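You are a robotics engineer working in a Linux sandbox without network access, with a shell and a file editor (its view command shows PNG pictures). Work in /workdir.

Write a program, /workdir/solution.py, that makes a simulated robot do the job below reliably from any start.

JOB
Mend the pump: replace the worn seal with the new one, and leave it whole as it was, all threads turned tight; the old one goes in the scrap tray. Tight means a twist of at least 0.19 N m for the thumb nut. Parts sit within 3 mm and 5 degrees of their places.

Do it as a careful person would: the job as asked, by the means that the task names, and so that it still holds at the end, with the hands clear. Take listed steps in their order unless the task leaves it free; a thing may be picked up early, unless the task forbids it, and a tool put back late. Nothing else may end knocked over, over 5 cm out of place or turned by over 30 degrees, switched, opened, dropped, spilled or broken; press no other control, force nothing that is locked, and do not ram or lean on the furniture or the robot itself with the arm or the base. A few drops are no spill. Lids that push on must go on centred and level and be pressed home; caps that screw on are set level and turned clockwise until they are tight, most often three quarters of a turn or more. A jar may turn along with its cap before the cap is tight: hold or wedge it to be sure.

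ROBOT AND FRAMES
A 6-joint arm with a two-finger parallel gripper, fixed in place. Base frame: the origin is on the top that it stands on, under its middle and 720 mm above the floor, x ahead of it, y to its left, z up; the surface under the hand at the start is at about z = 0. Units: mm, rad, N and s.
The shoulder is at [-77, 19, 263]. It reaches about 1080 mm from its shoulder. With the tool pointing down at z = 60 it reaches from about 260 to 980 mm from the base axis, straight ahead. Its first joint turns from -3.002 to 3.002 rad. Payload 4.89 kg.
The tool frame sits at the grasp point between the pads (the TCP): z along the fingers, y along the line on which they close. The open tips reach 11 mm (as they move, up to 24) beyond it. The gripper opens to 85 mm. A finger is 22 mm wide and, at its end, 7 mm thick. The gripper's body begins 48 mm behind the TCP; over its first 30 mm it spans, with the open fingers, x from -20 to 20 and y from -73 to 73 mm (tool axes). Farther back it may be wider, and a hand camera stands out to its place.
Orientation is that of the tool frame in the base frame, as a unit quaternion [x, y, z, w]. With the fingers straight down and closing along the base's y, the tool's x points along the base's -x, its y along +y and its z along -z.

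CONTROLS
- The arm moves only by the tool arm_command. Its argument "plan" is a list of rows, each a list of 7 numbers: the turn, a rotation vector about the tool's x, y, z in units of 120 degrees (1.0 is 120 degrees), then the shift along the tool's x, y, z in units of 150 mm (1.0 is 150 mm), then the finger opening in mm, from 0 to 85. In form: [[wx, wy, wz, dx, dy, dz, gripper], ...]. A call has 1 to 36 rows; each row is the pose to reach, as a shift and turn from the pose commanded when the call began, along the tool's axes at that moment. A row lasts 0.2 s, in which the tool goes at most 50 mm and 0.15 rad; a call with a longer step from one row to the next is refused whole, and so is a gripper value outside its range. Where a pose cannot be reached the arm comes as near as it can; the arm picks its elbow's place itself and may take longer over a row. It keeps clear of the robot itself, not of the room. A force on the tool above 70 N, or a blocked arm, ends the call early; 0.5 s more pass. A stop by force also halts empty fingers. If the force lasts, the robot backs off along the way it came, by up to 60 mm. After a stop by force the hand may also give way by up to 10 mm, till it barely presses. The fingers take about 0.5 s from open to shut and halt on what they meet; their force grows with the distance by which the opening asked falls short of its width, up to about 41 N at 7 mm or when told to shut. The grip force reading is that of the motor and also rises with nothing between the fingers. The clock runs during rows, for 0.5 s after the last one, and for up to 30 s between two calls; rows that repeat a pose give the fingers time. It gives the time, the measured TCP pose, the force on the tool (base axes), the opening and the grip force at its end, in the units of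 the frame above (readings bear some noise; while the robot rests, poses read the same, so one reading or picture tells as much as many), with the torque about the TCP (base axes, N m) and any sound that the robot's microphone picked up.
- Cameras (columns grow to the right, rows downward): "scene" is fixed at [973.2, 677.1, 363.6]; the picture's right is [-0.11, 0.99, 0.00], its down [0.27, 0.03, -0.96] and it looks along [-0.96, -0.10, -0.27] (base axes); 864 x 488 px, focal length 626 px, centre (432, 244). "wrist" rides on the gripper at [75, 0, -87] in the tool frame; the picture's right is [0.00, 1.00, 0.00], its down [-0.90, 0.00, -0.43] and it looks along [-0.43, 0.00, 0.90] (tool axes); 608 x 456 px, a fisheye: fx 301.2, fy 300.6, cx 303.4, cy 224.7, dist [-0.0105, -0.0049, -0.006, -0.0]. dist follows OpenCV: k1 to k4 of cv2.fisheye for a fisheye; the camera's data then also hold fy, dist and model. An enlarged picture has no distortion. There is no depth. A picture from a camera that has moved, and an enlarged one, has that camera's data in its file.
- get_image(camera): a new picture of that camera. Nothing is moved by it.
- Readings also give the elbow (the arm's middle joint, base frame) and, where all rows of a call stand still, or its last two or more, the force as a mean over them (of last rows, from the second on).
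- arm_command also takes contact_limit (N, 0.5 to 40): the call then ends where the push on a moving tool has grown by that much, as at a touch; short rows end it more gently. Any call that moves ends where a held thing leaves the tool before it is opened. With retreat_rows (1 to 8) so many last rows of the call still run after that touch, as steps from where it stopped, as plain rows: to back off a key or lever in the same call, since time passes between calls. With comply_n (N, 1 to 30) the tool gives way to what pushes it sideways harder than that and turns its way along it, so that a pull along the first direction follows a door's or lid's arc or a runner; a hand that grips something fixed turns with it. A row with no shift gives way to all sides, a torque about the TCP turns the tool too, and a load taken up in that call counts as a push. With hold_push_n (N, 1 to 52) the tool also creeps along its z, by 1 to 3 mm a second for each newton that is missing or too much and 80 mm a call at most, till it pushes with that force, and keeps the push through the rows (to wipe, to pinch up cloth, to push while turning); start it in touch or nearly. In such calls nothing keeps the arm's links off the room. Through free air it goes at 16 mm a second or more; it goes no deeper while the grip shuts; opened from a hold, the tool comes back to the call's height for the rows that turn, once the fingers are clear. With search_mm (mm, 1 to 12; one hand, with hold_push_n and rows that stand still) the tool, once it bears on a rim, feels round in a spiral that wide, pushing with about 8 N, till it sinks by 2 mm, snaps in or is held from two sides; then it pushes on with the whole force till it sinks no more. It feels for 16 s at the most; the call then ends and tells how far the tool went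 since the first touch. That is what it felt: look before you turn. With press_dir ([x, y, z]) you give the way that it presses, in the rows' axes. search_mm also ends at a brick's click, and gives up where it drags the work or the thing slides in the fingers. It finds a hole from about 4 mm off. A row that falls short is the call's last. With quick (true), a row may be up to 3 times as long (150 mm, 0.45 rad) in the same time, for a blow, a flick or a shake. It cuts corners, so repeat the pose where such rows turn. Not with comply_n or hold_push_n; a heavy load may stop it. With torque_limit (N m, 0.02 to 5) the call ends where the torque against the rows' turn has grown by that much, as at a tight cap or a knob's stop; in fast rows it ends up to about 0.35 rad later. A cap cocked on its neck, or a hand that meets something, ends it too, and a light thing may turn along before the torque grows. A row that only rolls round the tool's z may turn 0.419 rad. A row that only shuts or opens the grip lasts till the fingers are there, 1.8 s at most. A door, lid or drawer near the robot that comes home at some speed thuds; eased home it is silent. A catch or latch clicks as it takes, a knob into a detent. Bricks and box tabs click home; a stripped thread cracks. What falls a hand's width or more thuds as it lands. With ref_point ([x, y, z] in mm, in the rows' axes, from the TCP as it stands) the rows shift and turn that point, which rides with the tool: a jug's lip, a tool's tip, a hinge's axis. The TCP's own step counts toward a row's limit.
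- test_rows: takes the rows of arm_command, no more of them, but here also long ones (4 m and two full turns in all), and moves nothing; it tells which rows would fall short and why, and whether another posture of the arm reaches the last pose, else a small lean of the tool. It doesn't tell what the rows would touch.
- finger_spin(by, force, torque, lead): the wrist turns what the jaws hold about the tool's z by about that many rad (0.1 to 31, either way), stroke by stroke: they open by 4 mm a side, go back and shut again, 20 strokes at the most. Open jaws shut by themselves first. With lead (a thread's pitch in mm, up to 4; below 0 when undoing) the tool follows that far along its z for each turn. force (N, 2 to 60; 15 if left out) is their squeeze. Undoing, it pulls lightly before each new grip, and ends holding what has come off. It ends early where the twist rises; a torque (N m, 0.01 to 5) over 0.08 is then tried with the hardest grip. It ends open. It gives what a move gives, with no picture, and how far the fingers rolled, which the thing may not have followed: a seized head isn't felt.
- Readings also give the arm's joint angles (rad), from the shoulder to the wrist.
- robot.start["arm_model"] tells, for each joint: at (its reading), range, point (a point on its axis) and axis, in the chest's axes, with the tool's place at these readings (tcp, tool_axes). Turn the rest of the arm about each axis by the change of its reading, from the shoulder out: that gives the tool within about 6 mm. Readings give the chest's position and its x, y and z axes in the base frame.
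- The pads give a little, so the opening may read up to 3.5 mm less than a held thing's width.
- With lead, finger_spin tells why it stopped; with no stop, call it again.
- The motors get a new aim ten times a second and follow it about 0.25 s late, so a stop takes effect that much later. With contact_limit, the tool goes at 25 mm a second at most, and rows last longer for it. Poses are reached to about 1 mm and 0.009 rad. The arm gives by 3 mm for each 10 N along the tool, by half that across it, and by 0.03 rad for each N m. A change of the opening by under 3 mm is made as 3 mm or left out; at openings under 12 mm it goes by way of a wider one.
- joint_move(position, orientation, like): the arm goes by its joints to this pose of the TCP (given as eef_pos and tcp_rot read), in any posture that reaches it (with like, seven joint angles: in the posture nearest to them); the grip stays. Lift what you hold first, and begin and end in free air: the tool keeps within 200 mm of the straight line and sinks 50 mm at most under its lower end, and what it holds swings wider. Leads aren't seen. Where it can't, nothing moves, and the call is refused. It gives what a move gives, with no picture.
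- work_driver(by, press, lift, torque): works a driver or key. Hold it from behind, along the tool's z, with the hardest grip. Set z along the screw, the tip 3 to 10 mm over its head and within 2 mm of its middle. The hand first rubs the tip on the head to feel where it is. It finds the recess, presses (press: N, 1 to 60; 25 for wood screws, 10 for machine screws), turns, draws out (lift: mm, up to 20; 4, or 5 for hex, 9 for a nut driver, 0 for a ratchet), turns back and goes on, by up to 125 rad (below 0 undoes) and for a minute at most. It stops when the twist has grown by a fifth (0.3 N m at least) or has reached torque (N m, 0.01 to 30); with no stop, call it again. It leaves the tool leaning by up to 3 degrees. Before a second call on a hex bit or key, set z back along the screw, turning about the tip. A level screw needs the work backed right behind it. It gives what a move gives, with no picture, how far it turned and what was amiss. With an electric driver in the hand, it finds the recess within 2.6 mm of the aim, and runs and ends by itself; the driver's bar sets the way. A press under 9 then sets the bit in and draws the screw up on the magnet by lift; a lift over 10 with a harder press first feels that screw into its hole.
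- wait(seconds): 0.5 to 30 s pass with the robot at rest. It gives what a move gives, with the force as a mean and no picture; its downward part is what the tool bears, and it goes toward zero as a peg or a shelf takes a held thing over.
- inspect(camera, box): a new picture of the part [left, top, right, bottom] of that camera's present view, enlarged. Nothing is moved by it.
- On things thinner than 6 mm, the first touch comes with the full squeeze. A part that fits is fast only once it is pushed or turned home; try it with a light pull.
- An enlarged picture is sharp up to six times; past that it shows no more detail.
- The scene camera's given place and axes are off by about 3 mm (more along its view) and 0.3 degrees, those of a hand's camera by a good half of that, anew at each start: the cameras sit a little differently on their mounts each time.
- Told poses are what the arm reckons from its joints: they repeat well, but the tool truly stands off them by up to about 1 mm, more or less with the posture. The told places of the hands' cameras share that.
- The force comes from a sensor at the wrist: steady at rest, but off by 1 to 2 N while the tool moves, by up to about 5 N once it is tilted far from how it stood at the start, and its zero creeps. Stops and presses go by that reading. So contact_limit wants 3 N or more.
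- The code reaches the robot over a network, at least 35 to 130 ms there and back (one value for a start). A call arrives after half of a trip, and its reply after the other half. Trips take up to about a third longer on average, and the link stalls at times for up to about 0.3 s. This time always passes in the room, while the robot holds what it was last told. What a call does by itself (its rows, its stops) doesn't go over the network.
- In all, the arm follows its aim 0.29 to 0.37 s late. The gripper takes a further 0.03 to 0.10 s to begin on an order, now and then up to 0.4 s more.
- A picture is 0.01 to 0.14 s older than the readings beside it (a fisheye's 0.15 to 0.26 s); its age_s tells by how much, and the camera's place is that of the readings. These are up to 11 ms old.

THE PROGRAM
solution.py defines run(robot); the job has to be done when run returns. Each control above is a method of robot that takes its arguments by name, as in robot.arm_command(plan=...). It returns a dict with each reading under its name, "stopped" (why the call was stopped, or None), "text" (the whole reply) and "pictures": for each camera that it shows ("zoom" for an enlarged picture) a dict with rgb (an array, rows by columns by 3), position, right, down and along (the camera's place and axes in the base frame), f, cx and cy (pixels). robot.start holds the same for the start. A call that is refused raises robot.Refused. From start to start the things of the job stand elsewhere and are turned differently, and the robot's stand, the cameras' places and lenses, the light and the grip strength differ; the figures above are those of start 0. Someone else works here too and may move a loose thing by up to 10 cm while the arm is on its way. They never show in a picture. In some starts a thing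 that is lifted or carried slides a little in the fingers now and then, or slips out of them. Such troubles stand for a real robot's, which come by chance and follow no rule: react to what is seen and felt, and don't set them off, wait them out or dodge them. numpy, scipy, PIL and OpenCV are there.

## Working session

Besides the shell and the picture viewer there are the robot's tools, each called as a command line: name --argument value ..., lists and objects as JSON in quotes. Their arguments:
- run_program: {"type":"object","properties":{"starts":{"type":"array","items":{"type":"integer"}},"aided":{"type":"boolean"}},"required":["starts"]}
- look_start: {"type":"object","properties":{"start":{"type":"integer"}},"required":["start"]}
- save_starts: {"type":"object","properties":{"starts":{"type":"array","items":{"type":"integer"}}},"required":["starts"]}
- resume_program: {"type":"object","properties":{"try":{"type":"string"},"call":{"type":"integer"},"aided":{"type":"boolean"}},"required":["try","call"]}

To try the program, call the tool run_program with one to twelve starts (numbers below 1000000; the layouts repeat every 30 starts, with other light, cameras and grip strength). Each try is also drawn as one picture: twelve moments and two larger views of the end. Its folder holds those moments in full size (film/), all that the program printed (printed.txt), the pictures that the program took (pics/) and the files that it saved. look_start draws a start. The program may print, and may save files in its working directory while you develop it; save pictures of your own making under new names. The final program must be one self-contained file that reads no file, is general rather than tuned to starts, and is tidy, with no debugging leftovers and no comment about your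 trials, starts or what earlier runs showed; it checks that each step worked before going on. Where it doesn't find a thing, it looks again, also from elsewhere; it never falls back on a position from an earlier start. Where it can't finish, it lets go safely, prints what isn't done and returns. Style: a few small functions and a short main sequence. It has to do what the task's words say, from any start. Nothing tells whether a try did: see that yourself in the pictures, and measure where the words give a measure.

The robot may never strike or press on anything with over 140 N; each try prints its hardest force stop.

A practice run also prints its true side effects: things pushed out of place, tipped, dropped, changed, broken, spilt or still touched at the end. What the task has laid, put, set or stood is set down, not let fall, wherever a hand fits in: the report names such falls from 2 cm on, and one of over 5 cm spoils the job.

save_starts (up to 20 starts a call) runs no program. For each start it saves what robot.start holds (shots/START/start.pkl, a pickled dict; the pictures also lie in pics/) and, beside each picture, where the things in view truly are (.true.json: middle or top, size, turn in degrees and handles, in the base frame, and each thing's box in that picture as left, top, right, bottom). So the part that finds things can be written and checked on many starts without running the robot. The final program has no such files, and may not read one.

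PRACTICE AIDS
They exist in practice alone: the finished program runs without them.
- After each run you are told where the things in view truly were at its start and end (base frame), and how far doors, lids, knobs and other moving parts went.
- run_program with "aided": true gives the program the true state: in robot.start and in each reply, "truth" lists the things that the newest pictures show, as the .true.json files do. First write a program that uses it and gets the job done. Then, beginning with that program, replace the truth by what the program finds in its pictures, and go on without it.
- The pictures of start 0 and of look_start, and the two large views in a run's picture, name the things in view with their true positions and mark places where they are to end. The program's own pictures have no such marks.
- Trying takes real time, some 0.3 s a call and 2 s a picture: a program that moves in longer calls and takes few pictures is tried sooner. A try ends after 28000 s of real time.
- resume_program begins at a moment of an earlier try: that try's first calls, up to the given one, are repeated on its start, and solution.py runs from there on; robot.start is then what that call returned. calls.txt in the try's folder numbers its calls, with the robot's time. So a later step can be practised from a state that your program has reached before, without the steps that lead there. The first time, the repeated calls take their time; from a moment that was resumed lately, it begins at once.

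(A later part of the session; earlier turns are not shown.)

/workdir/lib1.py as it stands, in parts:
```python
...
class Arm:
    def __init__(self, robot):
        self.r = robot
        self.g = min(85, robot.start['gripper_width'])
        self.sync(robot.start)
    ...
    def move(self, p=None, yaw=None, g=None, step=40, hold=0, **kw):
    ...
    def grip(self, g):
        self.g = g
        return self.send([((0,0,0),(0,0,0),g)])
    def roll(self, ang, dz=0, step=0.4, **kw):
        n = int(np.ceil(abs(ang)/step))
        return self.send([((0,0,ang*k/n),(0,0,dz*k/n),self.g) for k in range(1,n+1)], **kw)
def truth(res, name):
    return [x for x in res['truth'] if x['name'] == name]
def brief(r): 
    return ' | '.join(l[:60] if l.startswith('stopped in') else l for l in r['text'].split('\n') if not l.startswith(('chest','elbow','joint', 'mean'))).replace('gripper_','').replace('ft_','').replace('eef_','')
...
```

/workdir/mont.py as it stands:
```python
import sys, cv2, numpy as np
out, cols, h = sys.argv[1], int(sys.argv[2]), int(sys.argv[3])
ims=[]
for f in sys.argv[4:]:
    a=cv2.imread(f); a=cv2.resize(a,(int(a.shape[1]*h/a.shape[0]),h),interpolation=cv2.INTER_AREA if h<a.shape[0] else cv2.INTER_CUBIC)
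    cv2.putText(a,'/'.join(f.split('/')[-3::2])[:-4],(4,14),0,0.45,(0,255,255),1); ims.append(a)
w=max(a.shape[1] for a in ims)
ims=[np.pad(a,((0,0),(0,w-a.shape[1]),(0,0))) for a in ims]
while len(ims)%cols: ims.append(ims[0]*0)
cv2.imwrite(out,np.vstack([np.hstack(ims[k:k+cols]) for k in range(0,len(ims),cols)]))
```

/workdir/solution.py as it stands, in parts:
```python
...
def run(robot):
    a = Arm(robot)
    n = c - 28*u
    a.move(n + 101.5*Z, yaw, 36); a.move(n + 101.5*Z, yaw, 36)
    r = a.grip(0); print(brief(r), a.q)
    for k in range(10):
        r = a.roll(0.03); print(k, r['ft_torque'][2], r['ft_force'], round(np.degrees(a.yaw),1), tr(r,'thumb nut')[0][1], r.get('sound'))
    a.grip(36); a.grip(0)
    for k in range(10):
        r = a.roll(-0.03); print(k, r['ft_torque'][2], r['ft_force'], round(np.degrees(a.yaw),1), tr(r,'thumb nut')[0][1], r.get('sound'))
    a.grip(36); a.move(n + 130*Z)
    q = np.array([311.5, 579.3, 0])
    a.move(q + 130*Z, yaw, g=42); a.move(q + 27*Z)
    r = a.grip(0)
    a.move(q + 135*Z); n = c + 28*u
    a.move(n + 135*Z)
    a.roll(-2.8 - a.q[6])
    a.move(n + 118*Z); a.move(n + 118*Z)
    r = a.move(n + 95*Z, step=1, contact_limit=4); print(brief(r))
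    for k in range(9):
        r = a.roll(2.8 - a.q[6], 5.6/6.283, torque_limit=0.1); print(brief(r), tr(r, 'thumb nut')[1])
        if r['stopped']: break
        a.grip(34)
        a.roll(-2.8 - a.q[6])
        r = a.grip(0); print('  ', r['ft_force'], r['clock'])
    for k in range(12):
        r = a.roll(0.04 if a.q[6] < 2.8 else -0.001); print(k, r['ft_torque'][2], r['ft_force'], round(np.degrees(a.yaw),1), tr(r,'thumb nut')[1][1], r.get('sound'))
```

```bash
cd /workdir; cat lib1.py > solution.py; cat >> solution.py <<'EOF'
import json
LOG = []
def project(pic, P):
    d = np.asarray(P, float) - pic['position']
    x, y, z = d @ pic['right'], d @ pic['down'], d @ pic['along']
    if 'dist' in pic:
        r = np.hypot(x, y) + 1e-9; t = np.arctan2(r, z); k = pic['dist']
        s = t*(1 + k[0]*t**2 + k[1]*t**4 + k[2]*t**6 + k[3]*t**8)/r
        return np.stack([pic['cx'] + pic['f']*x*s, pic['cy'] + pic['fy']*y*s], -1)
    return np.stack([pic['cx'] + pic['f']*x/z, pic['cy'] + pic['f']*y/z], -1)
class Job(Arm):
    def __init__(self, robot):
        super().__init__(robot); self.k = 0
        w = robot.start['pictures']['wrist']; self.cam = {k: v for k, v in w.items() if k != 'rgb'}
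        self.mount = {k: self.R.inv().apply(w[k]) for k in ('right', 'down', 'along')}
        self.mount['position'] = self.R.inv().apply(w['position'] - self.p)
        self.known = {}
    def shot(self, tag, P=None, size=None):
        if P is None: r = self.r.get_image(camera='wrist' if tag != 'scene' else 'scene')
        else:
            cam = dict(self.cam, **{k: self.R.apply(v) for k, v in self.mount.items()}); cam['position'] = cam['position'] + self.p
            uv = project(cam, P); h = max(51, 301*size/2/np.linalg.norm(P - cam['position']))
            r = self.r.inspect(camera='wrist', box=[int(v) for v in (max(0,uv[0]-h), max(0,uv[1]-h), min(608,uv[0]+h), min(456,uv[1]+h))])
        pic = list(r['pictures'].values())[0]
        self.k += 1; name = f'd{self.k:02d}_{tag}'
        cv2.imwrite(name + '.png', pic['rgb'][:, :, ::-1])
        json.dump(dict({k: (v.tolist() if hasattr(v, 'tolist') else v) for k, v in pic.items() if k != 'rgb'}, tcp=self.p.tolist(), quat=self.R.as_quat().tolist(), truth=r['truth'], width=self.last['gripper_width']), open(name + '.json', 'w'))
        self.T = r
        return r
    def where(self, name, near=None):
        for k in range(2):
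            t = truth(self.T, name)
            if t and (near is None or min(np.linalg.norm(np.array(x['centre'][:2]) - near[:2]) for x in t) < 40 or k):
                return t[0] if near is None else min(t, key=lambda x: np.linalg.norm(np.array(x['centre'][:2]) - near[:2]))
            self.T = self.r.get_image(camera='scene')
        raise RuntimeError('lost ' + name)
    def held(self, tag, name):
        self.shot(tag, self.p - (20 if name != 'pump head' else 5)*Z, 45 if name != 'pump head' else 100)
        t = self.where(name, self.p); off = np.array(t['centre']) - self.p
        print(f'  held {tag}: off(tool) {self.R.inv().apply(off).round(1)} tilt {t["tilt"]} width {self.last["gripper_width"]} clock {self.last["clock"]}')
        if self.last['gripper_width'] < 15: raise RuntimeError('dropped ' + name + str(t))
        return off
    def go(self, *a, **k):
        r = self.move(*a, **k)
        if (r['stopped'] and 'contact_limit' not in k) or 'out of reach' in r['text'] or 'sound' in r['text']: print('  !!', brief(r))
        return r
    def set_down(self, q, z, yaw, g):
        self.go([q[0], q[1], self.p[2]], yaw); self.go([q[0], q[1], z + 8])
        self.go([q[0], q[1], z - 10], step=2, contact_limit=4); self.grip(g); self.go([q[0], q[1], 130])
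    def pick(self, name, near, yaw, g, dz):
        for k in range(3):
            self.go([near[0], near[1], 130], yaw, 85, hold=1); self.shot('over_' + name.replace(' ', ''))
            t = self.where(name, near); p = np.array(t['centre'], float)
            self.go(p + 70*Z, yaw, 85 if name == 'pump head' else 60, hold=1); self.shot('near_' + name.replace(' ', ''), p + 6*Z, 60 if name != 'pump head' else 120)
            t = self.where(name, near); near = np.array(t['centre'], float)
            if np.linalg.norm(near - p) < 3: break
            print('  MOVED', name, p, t); self.go([*self.p[:2], 130])
        self.go(p + 70*Z, g=g); self.go(p + dz*Z); self.grip(0); self.go([p[0], p[1], 135], hold=1)
def run(robot):
    a = Job(robot)
    a.T = robot.start
    head = a.where('pump head'); c = np.array(head['centre'], float)*[1,1,0]
    yaw = np.radians(head['yaw']) - np.pi/2
    f = np.array([np.cos(yaw), np.sin(yaw), 0]); u = np.cross(Z, f)
    s0 = np.array(a.where('new seal')['centre'], float)
    a.go([*a.p[:2], 330]); a.go(c + 75*f + 330*Z, yaw, 85); a.go(c + 75*f + 290*Z, hold=1); a.shot('survey')
    tray = np.array([x for x in robot.start['truth'] if x['name'] == 'scrap'][0]['top'], float)
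    a.go(c + 135*Z, yaw + np.pi, hold=1); a.shot('pump_back', c + 80*Z, 120)
    a.go(c + 135*Z, yaw, hold=1); a.shot('pump_front', c + 80*Z, 120)
    spots = [c + 135*f + k*u for k in (0, -100, 100, -170, 170)]
    spots = [q for q in spots if np.linalg.norm((q - s0)[:2]) > 75][:3]
    studs = [c - 28*u, c + 28*u]
    for n, q in zip(studs, spots[1:]):
        a.go(n + 135*Z, yaw, 38); a.roll(2.8 - a.q[6]); z = 101.5
        for k in range(14):
            a.go(n + z*Z); a.grip(0)
            r = a.roll(-2.8 - a.q[6], -5.6/6.283); z += 0.89
            print('undo', k, r['ft_torque'][2], r['ft_force'], r['gripper_width'], r['grip_force'], r['stopped'])
            if k >= 6:
                r = a.move(a.p + 8*Z, step=1, contact_limit=5)
                if not r['stopped']: break
            a.grip(34); a.roll(2.8 - a.q[6])
        a.go(n + 135*Z, hold=1); a.held('nut_off', 'thumb nut')
        a.go([*q[:2], 135], yaw, hold=1); off = a.held('nut_carried', 'thumb nut')
        a.set_down(q, 7.5 - off[2], yaw, 42)
    a.go(c + 135*Z, yaw, 85, hold=1); a.shot('head_on', c + 80*Z, 120)
    a.go(c + 72*Z); a.grip(0); a.go(c + 100*Z, step=5); a.go(c + 125*Z, hold=1); a.held('head_off', 'pump head')
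    a.go([*spots[0][:2], 125], hold=1); off = a.held('head_carried', 'pump head')
    a.set_down(spots[0], 12 - off[2], yaw, 85)
    a.go(c + 125*Z, yaw - np.pi/2, 60, hold=1); a.shot('worn_on', c + 60*Z, 90)
    a.go(c + 125*Z, g=38); a.go(c + 76*Z); a.grip(0); a.go(c + 125*Z, hold=1); a.held('worn_off', 'worn seal')
    a.go([*tray[:2], 125], yaw, hold=1); a.shot('tray'); off = a.held('worn_carried', 'worn seal')
    a.set_down(tray, 9.5 - off[2], yaw, 36); a.shot('tray_after')
    a.pick('new seal', s0, yaw, 36, 20); a.held('seal_up', 'new seal')
    a.go(c + 125*Z, yaw - np.pi/2, hold=1); off = a.held('seal_carried', 'new seal'); a.shot('plunger', c + 68*Z, 60)
    a.go(c - off + 80*Z); a.go(c - off + 80*Z); r = a.go(c - off + 50*Z, step=2, contact_limit=4); print('seal at', r['eef_pos'][2] + off[2])
    a.grip(38); a.go(c + 125*Z, g=60, hold=1); a.shot('seal_on', c + 60*Z, 90)
    a.pick('pump head', spots[0], yaw, 85, 10); a.held('head_up', 'pump head')
    a.go(c + 125*Z, hold=1); off = a.held('head_back', 'pump head')
    a.go(c - off + 103*Z); a.go(c - off + 103*Z); r = a.go(c - off + 56*Z, step=2, contact_limit=5); print('head at', r['eef_pos'][2] + off[2])
    a.grip(85); a.go(c + 135*Z, hold=1); a.shot('head_on', c + 80*Z, 120)
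    for n, q in zip(studs, spots[1:]):
        a.pick('thumb nut', q, yaw, 40, 19.5); a.held('nut_up', 'thumb nut')
        a.go(n + 135*Z); a.roll(-2.8 - a.q[6]); a.go(n + 135*Z, hold=1); off = a.held('nut_back', 'thumb nut')
        a.go(n - off + 97*Z); a.go(n - off + 97*Z); r = a.go(n - off + 80*Z, step=1, contact_limit=4); print('nut at', r['eef_pos'][2] + off[2])
        z = 107
        for k in range(10):
            r = a.roll(2.8 - a.q[6], 5.6/6.283, torque_limit=0.1); z -= 0.89
            print('do', k, r['ft_torque'][2], r['ft_force'], r['stopped'] is not None)
            if r['stopped']: break
            a.grip(34); a.roll(-2.8 - a.q[6]); a.go(n + max(z, 101.5)*Z); a.grip(0)
        a.grip(34); a.go(n + 101.5*Z, yaw); a.go(n + 101.5*Z, yaw); a.grip(0); tq = []
        for k in range(14):
            r = a.roll(0.05); tq.append((r['ft_torque'][2], a.where('thumb nut', n) and min(truth(r, 'thumb nut'), key=lambda x: np.linalg.norm(np.array(x['centre'][:2]) - n[:2]))['yaw']))
            if r['ft_torque'][2] > 0.33: break
        print('tight', tq)
        a.grip(38); a.go(n + 135*Z)
    a.go(c + 135*Z, yaw, 85, hold=1); a.shot('pump_end', c + 80*Z, 120)
    a.go(c + 75*f + 290*Z, hold=1); a.shot('survey')
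EOF
cp solution.py aided1.py
```

```text
(no output)
```

run_program --starts '[1,2,4,13,19,28]' --aided true

```text
start 1: the program crashed; ended at 235 s after 138 calls; force stops 0; side effects: none; picture: runs/012_start1/film.png
truly, at the start (base frame, mm): new seal middle [126.0, 683.0, 6.0], turned -21.0 degrees; pump head middle [233.0, 686.0, 62.0], turned 45.0 degrees; thumb nut middle [214.0, 666.0, 82.0], turned 45.0 degrees; thumb nut middle [253.0, 706.0, 82.0], turned 45.0 degrees; scrap top [403.0, 827.0, 4.0], turned 42.0 degrees; red cartridge middle [-173.0, 378.0, 46.0], turned 45.0 degrees; yellow cartridge middle [-140.0, 345.0, 46.0], turned 45.0 degrees; yellow stopcock middle [-209.0, 337.0, 23.0], turned 45.0 degrees; bleed screw middle [-108.0, 401.0, 23.0], turned 45.0 degrees; green cartridge middle [-107.0, 313.0, 46.0], turned 45.0 degrees; blue stopcock middle [-177.0, 304.0, 23.0], turned 45.0 degrees; fittings holder middle [-124.0, 329.0, 8.0], turned 45.0 degrees; vacuum gauge middle [-52.0, 344.0, 27.0], turned 45.0 degrees; red stopcock middle [-144.0, 272.0, 23.0], turned 45.0 degrees; blue cartridge middle [-75.0, 280.0, 46.0], turned 45.0 degrees; leaflet middle [-508.0, 353.0, 133.0], turned 45.0 degrees
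truly, at the end (base frame, mm): new seal middle [93.0, 589.0, 6.0], turned -20.0 degrees; pump head middle [329.0, 591.0, 12.0], turned 45.0 degrees; thumb nut middle [258.0, 520.0, 8.0], turned 37.0 degrees; thumb nut middle [399.0, 660.0, 8.0], turned 38.0 degrees; worn seal middle [403.0, 827.0, 10.0], turned 135.0 degrees; scrap top [403.0, 827.0, 4.0], turned 42.0 degrees; leaflet middle [68.0, 862.0, 133.0], turned 57.0 degrees; seal rest middle [120.0, 516.0, 7.0], turned 49.0 degrees; scrap tray middle [403.0, 827.0, 11.0], turned 42.0 degrees; bleed screw middle [-108.0, 401.0, 23.0], turned 45.0 degrees; vacuum gauge middle [-52.0, 344.0, 27.0], turned 45.0 degrees; red cartridge middle [-173.0, 378.0, 46.0], turned 45.0 degrees; yellow cartridge middle [-140.0, 345.0, 46.0], turned 45.0 degrees; green cartridge middle [-107.0, 313.0, 46.0], turned 45.0 degrees
undo 0 -0.03 [0.5, -0.7, 0.1] 24.4 38.7 None
undo 1 -0.04 [3.0, 0.4, 0.3] 24.8 38.3 None
undo 2 -0.02 [3.3, -0.2, -0.6] 24.8 38.9 None
undo 3 -0.04 [2.5, 0.0, -0.8] 24.4 38.9 None
undo 4 -0.03 [-0.6, -0.1, -0.5] 24.4 38.1 None
undo 5 -0.02 [0.2, -0.6, 0.9] 24.8 39.1 None
undo 6 -0.01 [0.6, -1.0, -0.4] 24.8 38.7 None
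  held nut_off: off(tool) [-0.2 -0.  19.6] tilt 0 width 24.8 clock 93.2
  held nut_carried: off(tool) [-0.2 -0.2 20.2] tilt 1 width 24.8 clock 96.6
undo 0 -0.02 [0.3, -1.3, -0.8] 24.4 39.0 None
undo 1 -0.03 [2.0, -0.1, 0.6] 24.8 38.5 None
undo 2 -0.04 [-0.5, -0.8, -0.2] 24.8 38.8 None
undo 3 -0.04 [1.8, -4.3, -0.5] 24.4 39.0 None
undo 4 -0.02 [2.9, 0.5, -0.2] 24.4 38.4 None
undo 5 -0.02 [-0.4, 0.4, 0.6] 24.8 39.1 None
undo 6 -0.01 [-0.2, -0.5, -0.2] 24.8 38.9 None
  held nut_off: off(tool) [-0.2  0.2 20.5] tilt 0 width 24.8 clock 179.9
  held nut_carried: off(tool) [-0.6  0.1 20.4] tilt 0 width 24.8 clock 183.3
  held head_off: off(tool) [-0.1 -0.2  9.3] tilt 1 width 76.0 clock 198.1
  held head_carried: off(tool) [0.2 0.7 9.8] tilt 0 width 76.0 clock 199.9
  held worn_off: off(tool) [-0.3  0.3 20.9] tilt 0 width 22.0 clock 215.2
  held worn_carried: off(tool) [-0.1  0.3 20.9] tilt 1 width 22.0 clock 218.6
  held seal_up: off(tool) [ 43.2  90.7 128.6] tilt 0 width 0.0 clock 234.8
Traceback (most recent call last):
  File "solution.py", line 145, in run
    a.pick('new seal', s0, yaw, 36, 20); a.held('seal_up', 'new seal')
                                         ~~~~~~^^^^^^^^^^^^^^^^^^^^^^^
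  File "solution.py", line 92, in held
    if self.last['gripper_width'] < 15: raise RuntimeError('dropped ' + name + str(t))
                                        ^^^^^^^^^^^^^^^^^^^^^^^^^^^^^^^^^^^^^^^^^^^^^^
RuntimeError: dropped new seal{'name': 'new seal', 'centre': [93.0, 589.0, 6.0], 'size': [22.0, 22.0, 11.0], 'yaw': -20.0, 'tilt': 0, 'foot_top_z': [0.0, 11.0]}

start 2: the program ran to its end; ended at 468 s after 278 calls; force stops 0; side effects: none; picture: runs/012_start2/film.png
truly, at the start (base frame, mm): new seal middle [120.0, 595.0, 14.0], turned 104.0 degrees; pump head middle [233.0, 686.0, 62.0], turned 45.0 degrees; thumb nut middle [214.0, 666.0, 82.0], turned 45.0 degrees; thumb nut middle [253.0, 706.0, 82.0], turned 45.0 degrees; scrap top [403.0, 827.0, 4.0], turned 42.0 degrees; seal rest middle [90.0, 576.0, 7.0], turned 73.0 degrees; vacuum gauge middle [-52.0, 344.0, 27.0], turned 45.0 degrees; bleed screw middle [-108.0, 401.0, 23.0], turned 45.0 degrees; green cartridge middle [-107.0, 313.0, 46.0], turned 45.0 degrees; yellow cartridge middle [-140.0, 345.0, 46.0], turned 45.0 degrees; leaflet middle [105.0, 820.0, 133.0], turned 45.0 degrees; blue cartridge middle [-75.0, 280.0, 46.0], turned 45.0 degrees; red cartridge middle [-173.0, 378.0, 46.0], turned 45.0 degrees; fittings holder middle [-124.0, 329.0, 8.0], turned 45.0 degrees; red stopcock middle [-144.0, 272.0, 23.0], turned 45.0 degrees; blue stopcock middle [-177.0, 304.0, 23.0], turned 45.0 degrees
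truly, at the end (base frame, mm): pump head middle [233.0, 686.0, 62.0], turned 45.0 degrees; thumb nut middle [214.0, 666.0, 82.0], turned 121.0 degrees; thumb nut middle [253.0, 706.0, 82.0], turned 117.0 degrees; worn seal middle [402.0, 829.0, 10.0], turned 135.0 degrees; scrap top [403.0, 827.0, 4.0], turned 42.0 degrees; leaflet middle [105.0, 820.0, 133.0], turned 45.0 degrees; seal rest middle [90.0, 576.0, 7.0], turned 73.0 degrees; scrap tray middle [403.0, 827.0, 11.0], turned 42.0 degrees
undo 0 0.0 [3.9, 0.5, -0.2] 24.4 44.9 None
undo 1 -0.01 [4.7, -0.1, 0.9] 24.8 45.0 None
undo 2 -0.03 [2.8, 0.7, -0.4] 24.8 44.3 None
undo 3 -0.03 [2.7, -1.2, 1.6] 24.4 44.7 None
undo 4 -0.03 [2.8, 0.8, -0.5] 24.4 45.0 None
undo 5 -0.01 [5.1, -3.4, -0.1] 24.8 44.7 None
undo 6 0.02 [2.6, 0.0, -0.6] 24.8 44.8 None
  held nut_off: off(tool) [-1.  -1.1 20.3] tilt 1 width 24.8 clock 92.6
  held nut_carried: off(tool) [-1.1 -0.1 20. ] tilt 0 width 24.8 clock 96.0
undo 0 -0.03 [2.6, -0.1, -0.3] 24.4 44.6 None
undo 1 -0.02 [5.1, -3.0, -0.4] 24.4 45.3 None
undo 2 -0.01 [3.5, -0.3, -0.2] 24.8 44.4 None
undo 3 0.01 [4.5, -0.3, -0.5] 24.4 44.7 None
undo 4 -0.01 [4.7, -3.3, -0.3] 24.4 44.4 None
undo 5 0.0 [4.8, 0.4, -0.5] 24.8 44.3 None
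undo 6 0.01 [2.8, 0.0, 0.0] 24.8 45.2 None
  held nut_off: off(tool) [-1.2 -1.2 19.8] tilt 0 width 24.8 clock 179.6
  held nut_carried: off(tool) [-2.1 -0.3 19.7] tilt 0 width 24.8 clock 183.0
  held head_off: off(tool) [ 0.5  0.5 11. ] tilt 0 width 76.0 clock 197.5
  held head_carried: off(tool) [ 1.1 -0.1 11.1] tilt 0 width 76.0 clock 199.3
  held worn_off: off(tool) [-0.6  0.4 20.6] tilt 0 width 22.0 clock 213.5
  held worn_carried: off(tool) [-2.1  0.2 20.2] tilt 0 width 22.0 clock 217.0
  held seal_up: off(tool) [ 0.6 -0.  20.2] tilt 0 width 22.0 clock 233.2
  held seal_carried: off(tool) [ 1.1  0.5 19.8] tilt 0 width 22.0 clock 236.5
seal at 71.60000000000001
  held head_up: off(tool) [1.2 0.  9.3] tilt 0 width 76.0 clock 252.6
  held head_back: off(tool) [ 1.1 -0.2  9.4] tilt 0 width 76.0 clock 254.4
head at 61.8
  held nut_up: off(tool) [ 0.1 -0.3 19.5] tilt 0 width 24.8 clock 272.8
  held nut_back: off(tool) [ 0.1 -0.9 19.8] tilt 0 width 24.8 clock 276.9
nut at 87.49999999999999
do 0 0.04 [3.3, 0.1, -0.3] False
do 1 0.03 [5.7, -3.7, 0.2] False
do 2 0.03 [3.1, 0.3, 0.5] False
do 3 0.03 [3.3, 0.1, 0.2] False
do 4 0.05 [2.5, -3.3, 0.9] False
do 5 0.04 [3.2, -3.4, 1.1] False
do 6 -0.15 [-0.3, -0.8, 1.5] True
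tight [(0.24, 126.0), (0.25, 123.0), (0.4, 121.0)]
  held nut_up: off(tool) [ 0.3  0.1 19. ] tilt 0 width 24.8 clock 371.6
  held nut_back: off(tool) [ 1.1 -1.1 19.6] tilt 0 width 24.8 clock 375.8
nut at 87.5
do 0 0.03 [2.9, 1.0, 0.3] False
do 1 0.03 [2.4, -3.5, 1.1] False
do 2 0.03 [3.1, -2.9, 1.4] False
do 3 0.02 [2.0, -2.7, 0.7] False
do 4 0.03 [2.6, -0.5, 0.7] False
do 5 0.04 [1.7, -3.6, 0.7] False
do 6 -0.33 [-1.0, 0.4, 0.7] True
tight [(0.27, 118.0), (0.37, 117.0)]

start 4: the program ran to its end; ended at 505 s after 295 calls; force stops 0; side effects: none; picture: runs/012_start4/film.png
truly, at the start (base frame, mm): new seal middle [566.0, -355.0, 6.0], turned -165.0 degrees; pump head middle [686.0, -233.0, 62.0], turned -45.0 degrees; thumb nut middle [666.0, -214.0, 82.0], turned -45.0 degrees; thumb nut middle [706.0, -253.0, 82.0], turned -45.0 degrees; scrap top [827.0, -403.0, 4.0], turned -48.0 degrees; seal rest middle [516.0, -120.0, 7.0], turned -41.0 degrees
truly, at the end (base frame, mm): pump head middle [686.0, -233.0, 62.0], turned -45.0 degrees; thumb nut middle [666.0, -214.0, 82.0], turned 32.0 degrees; thumb nut middle [706.0, -253.0, 82.0], turned 30.0 degrees; worn seal middle [828.0, -404.0, 10.0], turned 45.0 degrees; scrap top [827.0, -403.0, 4.0], turned -48.0 degrees; leaflet middle [723.0, -31.0, 133.0], turned -38.0 degrees; seal rest middle [516.0, -120.0, 7.0], turned -41.0 degrees; scrap tray middle [827.0, -403.0, 11.0], turned -48.0 degrees
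o 4 -0.02 [-0.3, -0.3, 0.1] 24.4 45.0 None
undo 5 -0.03 [-0.7, -0.6, 0.0] 24.4 44.5 None
undo 6 0.0 [-0.1, -0.8, 0.5] 24.8 44.5 None
  held nut_off: off(tool) [ 0.3  0.1 19.9] tilt 0 width 24.8 clock 93.9
  held nut_carried: off(tool) [-0.1 -0.1 20.3] tilt 1 width 24.8 clock 97.2
undo 0 -0.01 [-0.3, -0.1, 0.6] 24.8 44.8 None
undo 1 -0.04 [-0.1, -0.5, 0.3] 24.4 44.7 None
undo 2 -0.03 [1.1, -3.6, 0.2] 24.8 45.2 None
undo 3 -0.03 [-0.8, -0.2, 0.2] 24.8 45.1 None
undo 4 -0.05 [0.0, -0.5, 0.0] 24.4 44.8 None
undo 5 -0.03 [0.9, -3.9, -0.1] 24.4 44.8 None
undo 6 -0.02 [-0.3, -0.1, 0.6] 24.8 44.6 None
  held nut_off: off(tool) [ 0.3  0.5 21. ] tilt 0 width 24.8 clock 182.0
  held nut_carried: off(tool) [-0.3  0.2 20.6] tilt 0 width 24.8 clock 185.2
  held head_off: off(tool) [ 0.2  0.6 10.4] tilt 0 width 76.0 clock 200.7
  held head_carried: off(tool) [ 0.2  0.5 10.4] tilt 0 width 76.0 clock 202.7
  held worn_off: off(tool) [-0.4 -0.6 20.3] tilt 1 width 22.0 clock 217.8
  held worn_carried: off(tool) [ 0.1  0.4 20.3] tilt 0 width 22.0 clock 221.3
  held seal_up: off(tool) [-0.4  0.2 20.5] tilt 0 width 22.0 clock 237.5
  held seal_carried: off(tool) [-0.3 -0.  20.8] tilt 0 width 22.0 clock 241.0
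seal at 55.3
  held head_up: off(tool) [-0.3  0.1  9.8] tilt 1 width 76.0 clock 260.1
  held head_back: off(tool) [ 0.1 -0.5  9.8] tilt 1 width 76.0 clock 262.2
head at 62.2
  held nut_up: off(tool) [-0.3 -0.4 19.8] tilt 1 width 24.8 clock 281.5
  held nut_back: off(tool) [-0.6 -0.1 19.6] tilt 0 width 24.8 clock 286.1
nut at 87.9
do 0 0.01 [-0.8, 0.0, -0.3] False
do 1 0.01 [-0.2, -0.3, 0.1] False
do 2 0.01 [-3.8, -1.0, 0.5] False
do 3 0.01 [-3.9, -0.7, 1.0] False
do 4 0.02 [-0.2, -0.2, 0.0] False
do 5 0.01 [-2.7, -3.9, 0.0] False
do 6 0.07 [-0.7, -0.3, 0.4] True
tight [(0.01, 52.0), (0.01, 50.0), (0.01, 47.0), (0.1, 45.0), (0.13, 43.0), (0.19, 41.0), (0.25, 39.0), (0.24, 38.0), (0.32, 36.0), (0.33, 34.0), (0.44, 32.0)]
  held nut_up: off(tool) [-1.  -0.5 20. ] tilt 1 width 24.8 clock 397.3
  held nut_back: off(tool) [-1.7  0.1 19.9] tilt 0 width 24.8 clock 402.2
nut at 87.69999999999999
do 0 0.01 [-1.0, 2.2, -0.1] False
do 1 0.01 [-0.6, -0.2, -0.1] False
do 2 0.02 [-0.3, -0.4, 0.0] False
do 3 0.01 [-0.2, -0.1, 0.3] False
do 4 0.01 [0.7, -3.2, 0.0] False
do 5 0.01 [-3.3, -0.8, 0.5] False
do 6 0.03 [0.8, 1.9, 0.6] True
tight [(0.01, 49.0), (0.03, 46.0), (0.08, 44.0), (0.1, 41.0), (0.07, 41.0), (0.13, 40.0), (0.2, 39.0), (0.23, 37.0), (0.28, 35.0), (0.32, 33.0), (0.38, 31.0)]

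start 13: the program ran to its end; ended at 467 s after 275 calls; force stops 0; side effects: none; picture: runs/012_start13/film.png
truly, at the start (base frame, mm): new seal middle [413.0, 619.0, 6.0], turned 165.0 degrees; pump head middle [233.0, 686.0, 62.0], turned 45.0 degrees; thumb nut middle [214.0, 666.0, 82.0], turned 45.0 degrees; thumb nut middle [253.0, 706.0, 82.0], turned 45.0 degrees; scrap top [326.0, 768.0, 4.0], turned 138.0 degrees; leaflet middle [41.0, 794.0, 133.0], turned 53.0 degrees; bleed screw middle [-108.0, 401.0, 23.0], turned 45.0 degrees; red cartridge middle [-173.0, 378.0, 46.0], turned 45.0 degrees; yellow cartridge middle [-140.0, 345.0, 46.0], turned 45.0 degrees; vacuum gauge middle [-52.0, 344.0, 27.0], turned 45.0 degrees; seal rest middle [120.0, 516.0, 7.0], turned 49.0 degrees; green cartridge middle [-107.0, 313.0, 46.0], turned 45.0 degrees; yellow stopcock middle [-209.0, 337.0, 23.0], turned 45.0 degrees; fittings holder middle [-124.0, 329.0, 8.0], turned 45.0 degrees; blue stopcock middle [-177.0, 304.0, 23.0], turned 45.0 degrees; blue cartridge middle [-75.0, 280.0, 46.0], turned 45.0 degrees
truly, at the end (base frame, mm): pump head middle [233.0, 686.0, 62.0], turned 45.0 degrees; thumb nut middle [214.0, 666.0, 82.0], turned 120.0 degrees; thumb nut middle [253.0, 706.0, 82.0], turned 119.0 degrees; worn seal middle [326.0, 768.0, 10.0], turned 135.0 degrees; scrap top [326.0, 768.0, 4.0], turned 138.0 degrees; scrap tray middle [326.0, 768.0, 11.0], turned 138.0 degrees; seal rest middle [120.0, 516.0, 7.0], turned 49.0 degrees; leaflet middle [41.0, 794.0, 133.0], turned 53.0 degrees
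undo 0 0.01 [0.8, 0.1, 0.3] 24.4 44.9 None
undo 1 -0.04 [0.3, -1.5, 2.3] 24.8 44.7 None
undo 2 -0.03 [1.4, -0.5, 0.1] 24.8 45.0 None
undo 3 -0.02 [3.2, -0.4, -0.4] 24.4 44.9 None
undo 4 -0.03 [0.8, -0.7, -0.6] 24.4 45.2 None
undo 5 -0.03 [3.9, -0.7, -0.4] 24.8 44.5 None
undo 6 -0.01 [0.9, -0.4, 0.0] 24.8 44.7 None
  held nut_off: off(tool) [-0.6  0.4 19.9] tilt 0 width 24.8 clock 93.0
  held nut_carried: off(tool) [-0.6  0.2 19.6] tilt 0 width 24.8 clock 96.4
undo 0 -0.03 [0.4, -1.7, -0.3] 24.4 44.7 None
undo 1 -0.04 [0.1, 0.0, 0.2] 24.4 44.7 None
undo 2 -0.04 [0.4, -0.1, -0.2] 24.8 45.0 None
undo 3 -0.03 [0.3, -0.4, -0.3] 24.8 45.1 None
undo 4 -0.02 [0.2, -0.3, -0.2] 24.4 45.3 None
undo 5 -0.03 [3.3, -0.7, 2.1] 24.8 45.0 None
undo 6 -0.01 [0.7, -1.0, -0.3] 24.8 45.2 None
  held nut_off: off(tool) [-0.3  0.2 20. ] tilt 0 width 24.8 clock 179.0
  held nut_carried: off(tool) [ 0.3 -0.2 20.1] tilt 0 width 24.8 clock 182.4
  held head_off: off(tool) [-0.4 -0.6 10.1] tilt 0 width 76.0 clock 196.8
  held head_carried: off(tool) [ 0.4  0.5 10.8] tilt 0 width 76.0 clock 198.8
  held worn_off: off(tool) [ 0.3  0.2 19.3] tilt 1 width 22.1 clock 213.3
  held worn_carried: off(tool) [ 0.3  0.1 19.5] tilt 1 width 22.1 clock 216.7
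  held seal_up: off(tool) [-0.1  0.3 19.7] tilt 0 width 22.1 clock 232.2
  held seal_carried: off(tool) [ 0.4 -0.1 20. ] tilt 0 width 22.1 clock 235.6
seal at 71.4
  held head_up: off(tool) [ 0.8 -0.3 11.6] tilt 1 width 76.0 clock 251.8
  held head_back: off(tool) [ 0.5 -0.  10.9] tilt 1 width 76.0 clock 253.7
head at 63.0
  held nut_up: off(tool) [-0.1  0.  20.8] tilt 0 width 24.8 clock 271.9
  held nut_back: off(tool) [ 0.7  0.  20.1] tilt 0 width 24.8 clock 276.0
nut at 88.10000000000001
do 0 0.02 [3.2, -3.8, 0.6] False
do 1 0.0 [0.3, 0.1, 0.2] False
do 2 0.0 [1.0, -0.4, 0.1] False
do 3 0.0 [-0.5, 0.0, 0.6] False
do 4 -0.01 [-0.4, 0.2, 0.1] False
do 5 0.03 [0.8, -3.9, 0.9] False
do 6 -0.39 [0.1, -0.2, 0.1] True
tight [(0.37, 120.0)]
  held nut_up: off(tool) [-1.1  0.2 18.5] tilt 0 width 24.8 clock 369.5
  held nut_back: off(tool) [-0.3 -0.5 19.5] tilt 1 width 24.8 clock 374.1
nut at 87.6
do 0 0.02 [-0.9, -0.2, 0.0] False
do 1 0.01 [0.0, -0.5, 0.0] False
do 2 0.02 [-0.5, -2.6, 0.3] False
do 3 0.01 [2.3, -3.8, 0.3] False
do 4 -0.03 [0.0, -0.1, 0.2] False
do 5 0.03 [2.2, -3.4, 0.2] False
do 6 -0.38 [-0.6, 0.2, 0.3] True
tight [(0.36, 119.0)]

start 19: the program ran to its end; ended at 501 s after 299 calls; force stops 0; side effects: none; picture: runs/012_start19/film.png
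truly, at the start (base frame, mm): new seal middle [363.0, -491.0, 6.0], turned -99.0 degrees; pump head middle [270.0, -600.0, 62.0], turned -90.0 degrees; thumb nut middle [270.0, -572.0, 82.0], turned -90.0 degrees; thumb nut middle [270.0, -628.0, 82.0], turned -90.0 degrees; scrap top [250.0, -820.0, 4.0], turned -93.0 degrees; seal rest middle [230.0, -400.0, 7.0], turned -86.0 degrees
truly, at the end (base frame, mm): pump head middle [270.0, -600.0, 62.0], turned -90.0 degrees; thumb nut middle [270.0, -572.0, 82.0], turned -9.0 degrees; thumb nut middle [270.0, -628.0, 82.0], turned -14.0 degrees; worn seal middle [251.0, -820.0, 10.0], turned 0.0 degrees; scrap top [250.0, -820.0, 4.0], turned -93.0 degrees; seal rest middle [230.0, -400.0, 7.0], turned -86.0 degrees; scrap tray middle [250.0, -820.0, 11.0], turned -93.0 degrees; leaflet middle [520.0, -638.0, 133.0], turned -90.0 degrees
 off(tool) [ 0.2 -0.4 20.2] tilt 0 width 24.8 clock 93.8
  held nut_carried: off(tool) [-0.5 -0.8 20.3] tilt 0 width 24.8 clock 96.8
undo 0 -0.04 [0.8, -0.2, 0.2] 24.8 56.1 None
undo 1 -0.05 [-2.4, 0.5, 1.0] 24.8 55.9 None
undo 2 -0.05 [-2.8, 0.1, 0.2] 24.0 56.3 None
undo 3 -0.04 [0.0, -0.5, 0.1] 24.8 55.4 None
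undo 4 -0.05 [0.2, -0.1, 0.2] 24.8 55.9 None
undo 5 -0.06 [-1.2, 0.7, -0.2] 24.5 55.8 None
undo 6 -0.03 [0.1, -1.4, 0.5] 24.8 56.0 None
  held nut_off: off(tool) [ 0.7 -0.  20.4] tilt 0 width 24.8 clock 183.1
  held nut_carried: off(tool) [ 0.  -0.3 20. ] tilt 0 width 24.8 clock 186.2
  held head_off: off(tool) [ 0.1 -0.1  9.9] tilt 1 width 76.0 clock 201.3
  held head_carried: off(tool) [-0.7 -0.2 10.1] tilt 0 width 76.0 clock 203.2
  held worn_off: off(tool) [-0.6  0.4 20.9] tilt 0 width 21.9 clock 218.4
  held worn_carried: off(tool) [-0.5 -0.1 20.6] tilt 0 width 21.9 clock 221.8
  MOVED new seal [ 363. -491.    6.] {'name': 'new seal', 'centre': [377.0, -418.0, 6.0], 'size': [22.0, 22.0, 11.0], 'yaw': -101.0, 'tilt': 0, 'foot_top_z': [0.0, 11.0]}
  held seal_up: off(tool) [-0.6 -0.1 20.8] tilt 0 width 21.2 clock 243.3
  held seal_carried: off(tool) [-1.   0.3 20.9] tilt 1 width 21.2 clock 246.8
seal at 55.39999999999999
  held head_up: off(tool) [ 1.2 -0.5 10.3] tilt 1 width 76.0 clock 265.7
  held head_back: off(tool) [ 1.1 -0.7 10.2] tilt 0 width 76.0 clock 267.6
head at 61.89999999999999
  held nut_up: off(tool) [ 0.1 -0.2 19.8] tilt 0 width 24.8 clock 286.8
  held nut_back: off(tool) [ 0.4 -0.  19.1] tilt 0 width 24.8 clock 291.2
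nut at 88.2
do 0 0.03 [0.2, -0.7, -0.2] False
do 1 -0.01 [0.2, -0.8, -0.1] False
do 2 0.0 [-0.1, -0.8, -0.1] False
do 3 0.01 [0.4, -0.8, 0.3] False
do 4 0.0 [0.0, -0.2, 0.1] False
do 5 0.0 [0.1, -1.2, 0.0] False
do 6 -0.11 [0.3, -0.5, 0.3] True
tight [(0.04, 3.0), (0.15, 1.0), (0.09, 1.0), (0.07, 0.0), (0.18, 0.0), (0.2, -2.0), (0.25, -4.0), (0.33, -7.0), (0.34, -8.0)]
  held nut_up: off(tool) [ 0.2 -0.4 19.2] tilt 0 width 24.5 clock 398.5
  held nut_back: off(tool) [-0.2 -0.2 19.6] tilt 1 width 24.5 clock 402.9
nut at 87.7
do 0 -0.01 [0.5, -0.3, 0.2] False
do 1 -0.02 [0.5, -0.3, 0.2] False
do 2 -0.02 [0.0, -0.7, 0.4] False
do 3 0.0 [0.6, -0.4, 0.4] False
do 4 0.0 [0.4, -0.4, 0.3] False
do 5 -0.01 [-2.6, 1.1, 0.7] False
do 6 -0.13 [1.0, 1.4, 0.3] True
tight [(0.08, -1.0), (0.13, -4.0), (0.14, -7.0), (0.22, -9.0), (0.16, -9.0), (0.11, -10.0), (0.03, -10.0), (0.12, -10.0), (0.27, -10.0), (0.29, -12.0), (0.35, -14.0)]

start 28: the program crashed; ended at 387 s after 243 calls; force stops 0; side effects: none; picture: runs/012_start28/film.png
truly, at the start (base frame, mm): new seal middle [486.0, 637.0, 6.0], turned 80.0 degrees; pump head middle [339.0, 721.0, 62.0], turned 45.0 degrees; thumb nut middle [320.0, 701.0, 82.0], turned 45.0 degrees; thumb nut middle [359.0, 741.0, 82.0], turned 45.0 degrees; scrap top [509.0, 863.0, 4.0], turned 42.0 degrees; bleed screw middle [-2.0, 436.0, 23.0], turned 45.0 degrees; red cartridge middle [-66.0, 413.0, 46.0], turned 45.0 degrees; yellow cartridge middle [-34.0, 380.0, 46.0], turned 45.0 degrees; vacuum gauge middle [54.0, 380.0, 27.0], turned 45.0 degrees; leaflet middle [166.0, 818.0, 133.0], turned 34.0 degrees; seal rest middle [226.0, 552.0, 7.0], turned 49.0 degrees; green cartridge middle [-1.0, 348.0, 46.0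], turned 45.0 degrees; blue cartridge middle [31.0, 315.0, 46.0], turned 45.0 degrees; fittings holder middle [-18.0, 364.0, 8.0], turned 45.0 degrees; yellow stopcock middle [-103.0, 372.0, 23.0], turned 45.0 degrees; blue stopcock middle [-71.0, 340.0, 23.0], turned 45.0 degrees
truly, at the end (base frame, mm): pump head middle [339.0, 721.0, 62.0], turned 45.0 degrees; thumb nut middle [320.0, 701.0, 82.0], turned 123.0 degrees; thumb nut middle [564.0, 643.0, 8.0], turned -40.0 degrees; worn seal middle [482.0, 829.0, 10.0], turned 113.0 degrees; scrap top [509.0, 863.0, 4.0], turned 42.0 degrees; scrap tray middle [509.0, 863.0, 11.0], turned 42.0 degrees; leaflet middle [166.0, 818.0, 133.0], turned 34.0 degrees; seal rest middle [226.0, 552.0, 7.0], turned 49.0 degrees
: joint 3 at its end (1 is at the shoulder); short by 30.0 mm and 0.0 rad)
  !! clock: 228.6 | pos: [483.0, 832.7, 68.9] | tcp_rot: [0.836, -0.548, -0.002, -0.017] | force: [0.0, -0.5, 0.5] | torque: [0.08, 0.0, 0.01] | width: 22.1 | grip_force: 46.3 | out of reach, approached as far as the arm can: row 4 (row 4: joint 3 at its end (1 is at the shoulder); short by 4.0 mm and 0.0 rad)
  !! clock: 230.6 | pos: [483.1, 832.6, 71.7] | tcp_rot: [0.836, -0.548, -0.003, -0.018] | force: [0.0, -0.1, 0.3] | torque: [0.02, 0.01, 0.02] | width: 35.5 | grip_force: 0.1 | out of reach, approached as far as the arm can: row 1 (row 1: joint 3 at its end (1 is at the shoulder); short by 34.0 mm and 0.017 rad)
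  held seal_up: off(tool) [-1.  -0.3 21.1] tilt 0 width 22.1 clock 239.2
  held seal_carried: off(tool) [-2.5 -1.4 20.9] tilt 1 width 22.1 clock 242.6
seal at 55.099999999999994
  held head_up: off(tool) [-0.3 -0.4  9.3] tilt 0 width 76.0 clock 260.1
  held head_back: off(tool) [-0.4 -0.7  9.4] tilt 0 width 76.0 clock 262.0
head at 62.89999999999999
  held nut_up: off(tool) [-0.5 -0.1 19.9] tilt 0 width 24.8 clock 279.9
  held nut_back: off(tool) [-0.7  1.2 19.7] tilt 0 width 24.8 clock 284.2
nut at 87.60000000000001
do 0 0.02 [-1.1, 0.3, 0.4] False
do 1 0.05 [0.7, 3.3, 0.0] False
do 2 0.02 [-2.2, 4.2, 0.5] False
do 3 0.03 [0.0, 0.0, 0.2] False
do 4 0.03 [-1.2, 0.6, 0.5] False
do 5 0.03 [-2.3, 3.7, 0.2] False
do 6 -0.01 [2.7, -0.1, -0.2] True
tight [(0.02, 138.0), (0.08, 136.0), (0.12, 134.0), (0.05, 133.0), (0.16, 133.0), (0.15, 131.0), (0.22, 129.0), (0.28, 127.0), (0.33, 125.0), (0.34, 123.0)]
  held nut_up: off(tool) [ 76.5  66.  127.8] tilt 0 width 0.0 clock 386.6
Traceback (most recent call last):
  File "solution.py", line 154, in run
    a.pick('thumb nut', q, yaw, 40, 19.5); a.held('nut_up', 'thumb nut')
                                           ~~~~~~^^^^^^^^^^^^^^^^^^^^^^^
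  File "solution.py", line 92, in held
    if self.last['gripper_width'] < 15: raise RuntimeError('dropped ' + name + str(t))
                                        ^^^^^^^^^^^^^^^^^^^^^^^^^^^^^^^^^^^^^^^^^^^^^^
RuntimeError: dropped thumb nut{'name': 'thumb nut', 'centre': [564.0, 643.0, 8.0], 'size': [25.0, 25.0, 15.0], 'yaw': -40.0, 'tilt': 0, 'foot_top_z': [0.0, 15.0]}
```

```bash
cd /workdir
ls runs/012_start2 | head -80 | tr '\n' ' '; python3 mont.py v/a.png 3 456 runs/012_start*/d01_survey.png
```

```text
calls.txt d01_survey.json d01_survey.png d02_pump_back.json d02_pump_back.png d03_pump_front.json d03_pump_front.png d04_nut_off.json d04_nut_off.png d05_nut_carried.json d05_nut_carried.png d06_nut_off.json d06_nut_off.png d07_nut_carried.json d07_nut_carried.png d08_head_on.json d08_head_on.png d09_head_off.json d09_head_off.png d10_head_carried.json d10_head_carried.png d11_worn_on.json d11_worn_on.png d12_worn_off.json d12_worn_off.png d13_tray.json d13_tray.png d14_worn_carried.json d14_worn_carried.png d15_tray_after.json d15_tray_after.png d16_over_newseal.json d16_over_newseal.png d17_near_newseal.json d17_near_newseal.png d18_seal_up.json d18_seal_up.png d19_seal_carried.json d19_seal_carried.png d20_plunger.json d20_plunger.png d21_seal_on.json d21_seal_on.png d22_over_pumphead.json d22_over_pumphead.png d23_near_pumphead.json d23_near_pumphead.png d24_head_up.json d24_head_up.png d25_head_back.json d25_head_back.png d26_head_on.json d26_head_on.png d27_over_thumbnut.json d27_over_thumbnut.png d28_near_thumbnut.json d28_near_thumbnut.png d29_nut_up.json d29_nut_up.png d30_nut_back.json d30_nut_back.png d31_over_thumbnut.json d31_over_thumbnut.png d32_near_thumbnut.json d32_near_thumbnut.png d33_nut_up.json d33_nut_up.png d34_nut_back.json d34_nut_back.png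 d35_pump_end.json d35_pump_end.png d36_survey.json d36_survey.png film film.png pics printed.txt solution.py 
```

View /workdir/v/a.png

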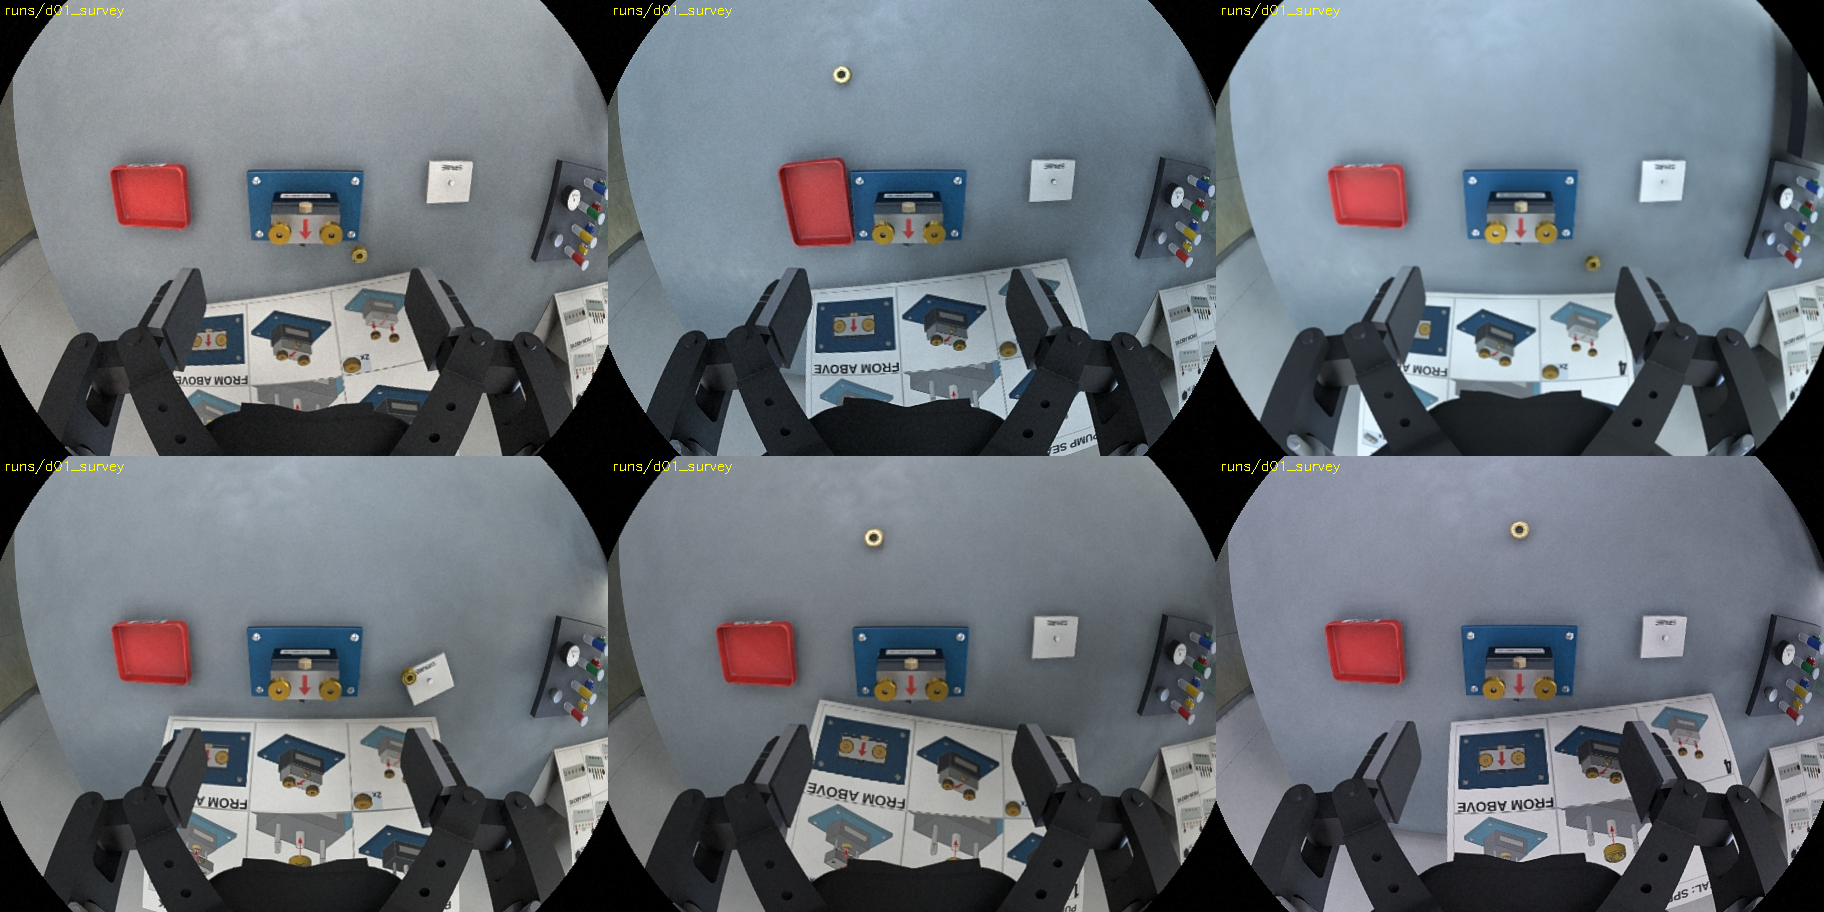

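```bash
cd /workdir; sed -i "s#'/'.join(f.split('/')\[-3::2\])\[:-4\]#(f.split('/')[1][4:]+' '+f.split('/')[-1][:-4])#" mont.py; python3 mont.py v/a.png 7 270 $(for s in 19 4; do for n in 02 03 04 05 09 11 12 17 19 20 21 23 26 28; do ls runs/012_start$s/d${n}_*.png; done; done)
```

```text
(no output)
```

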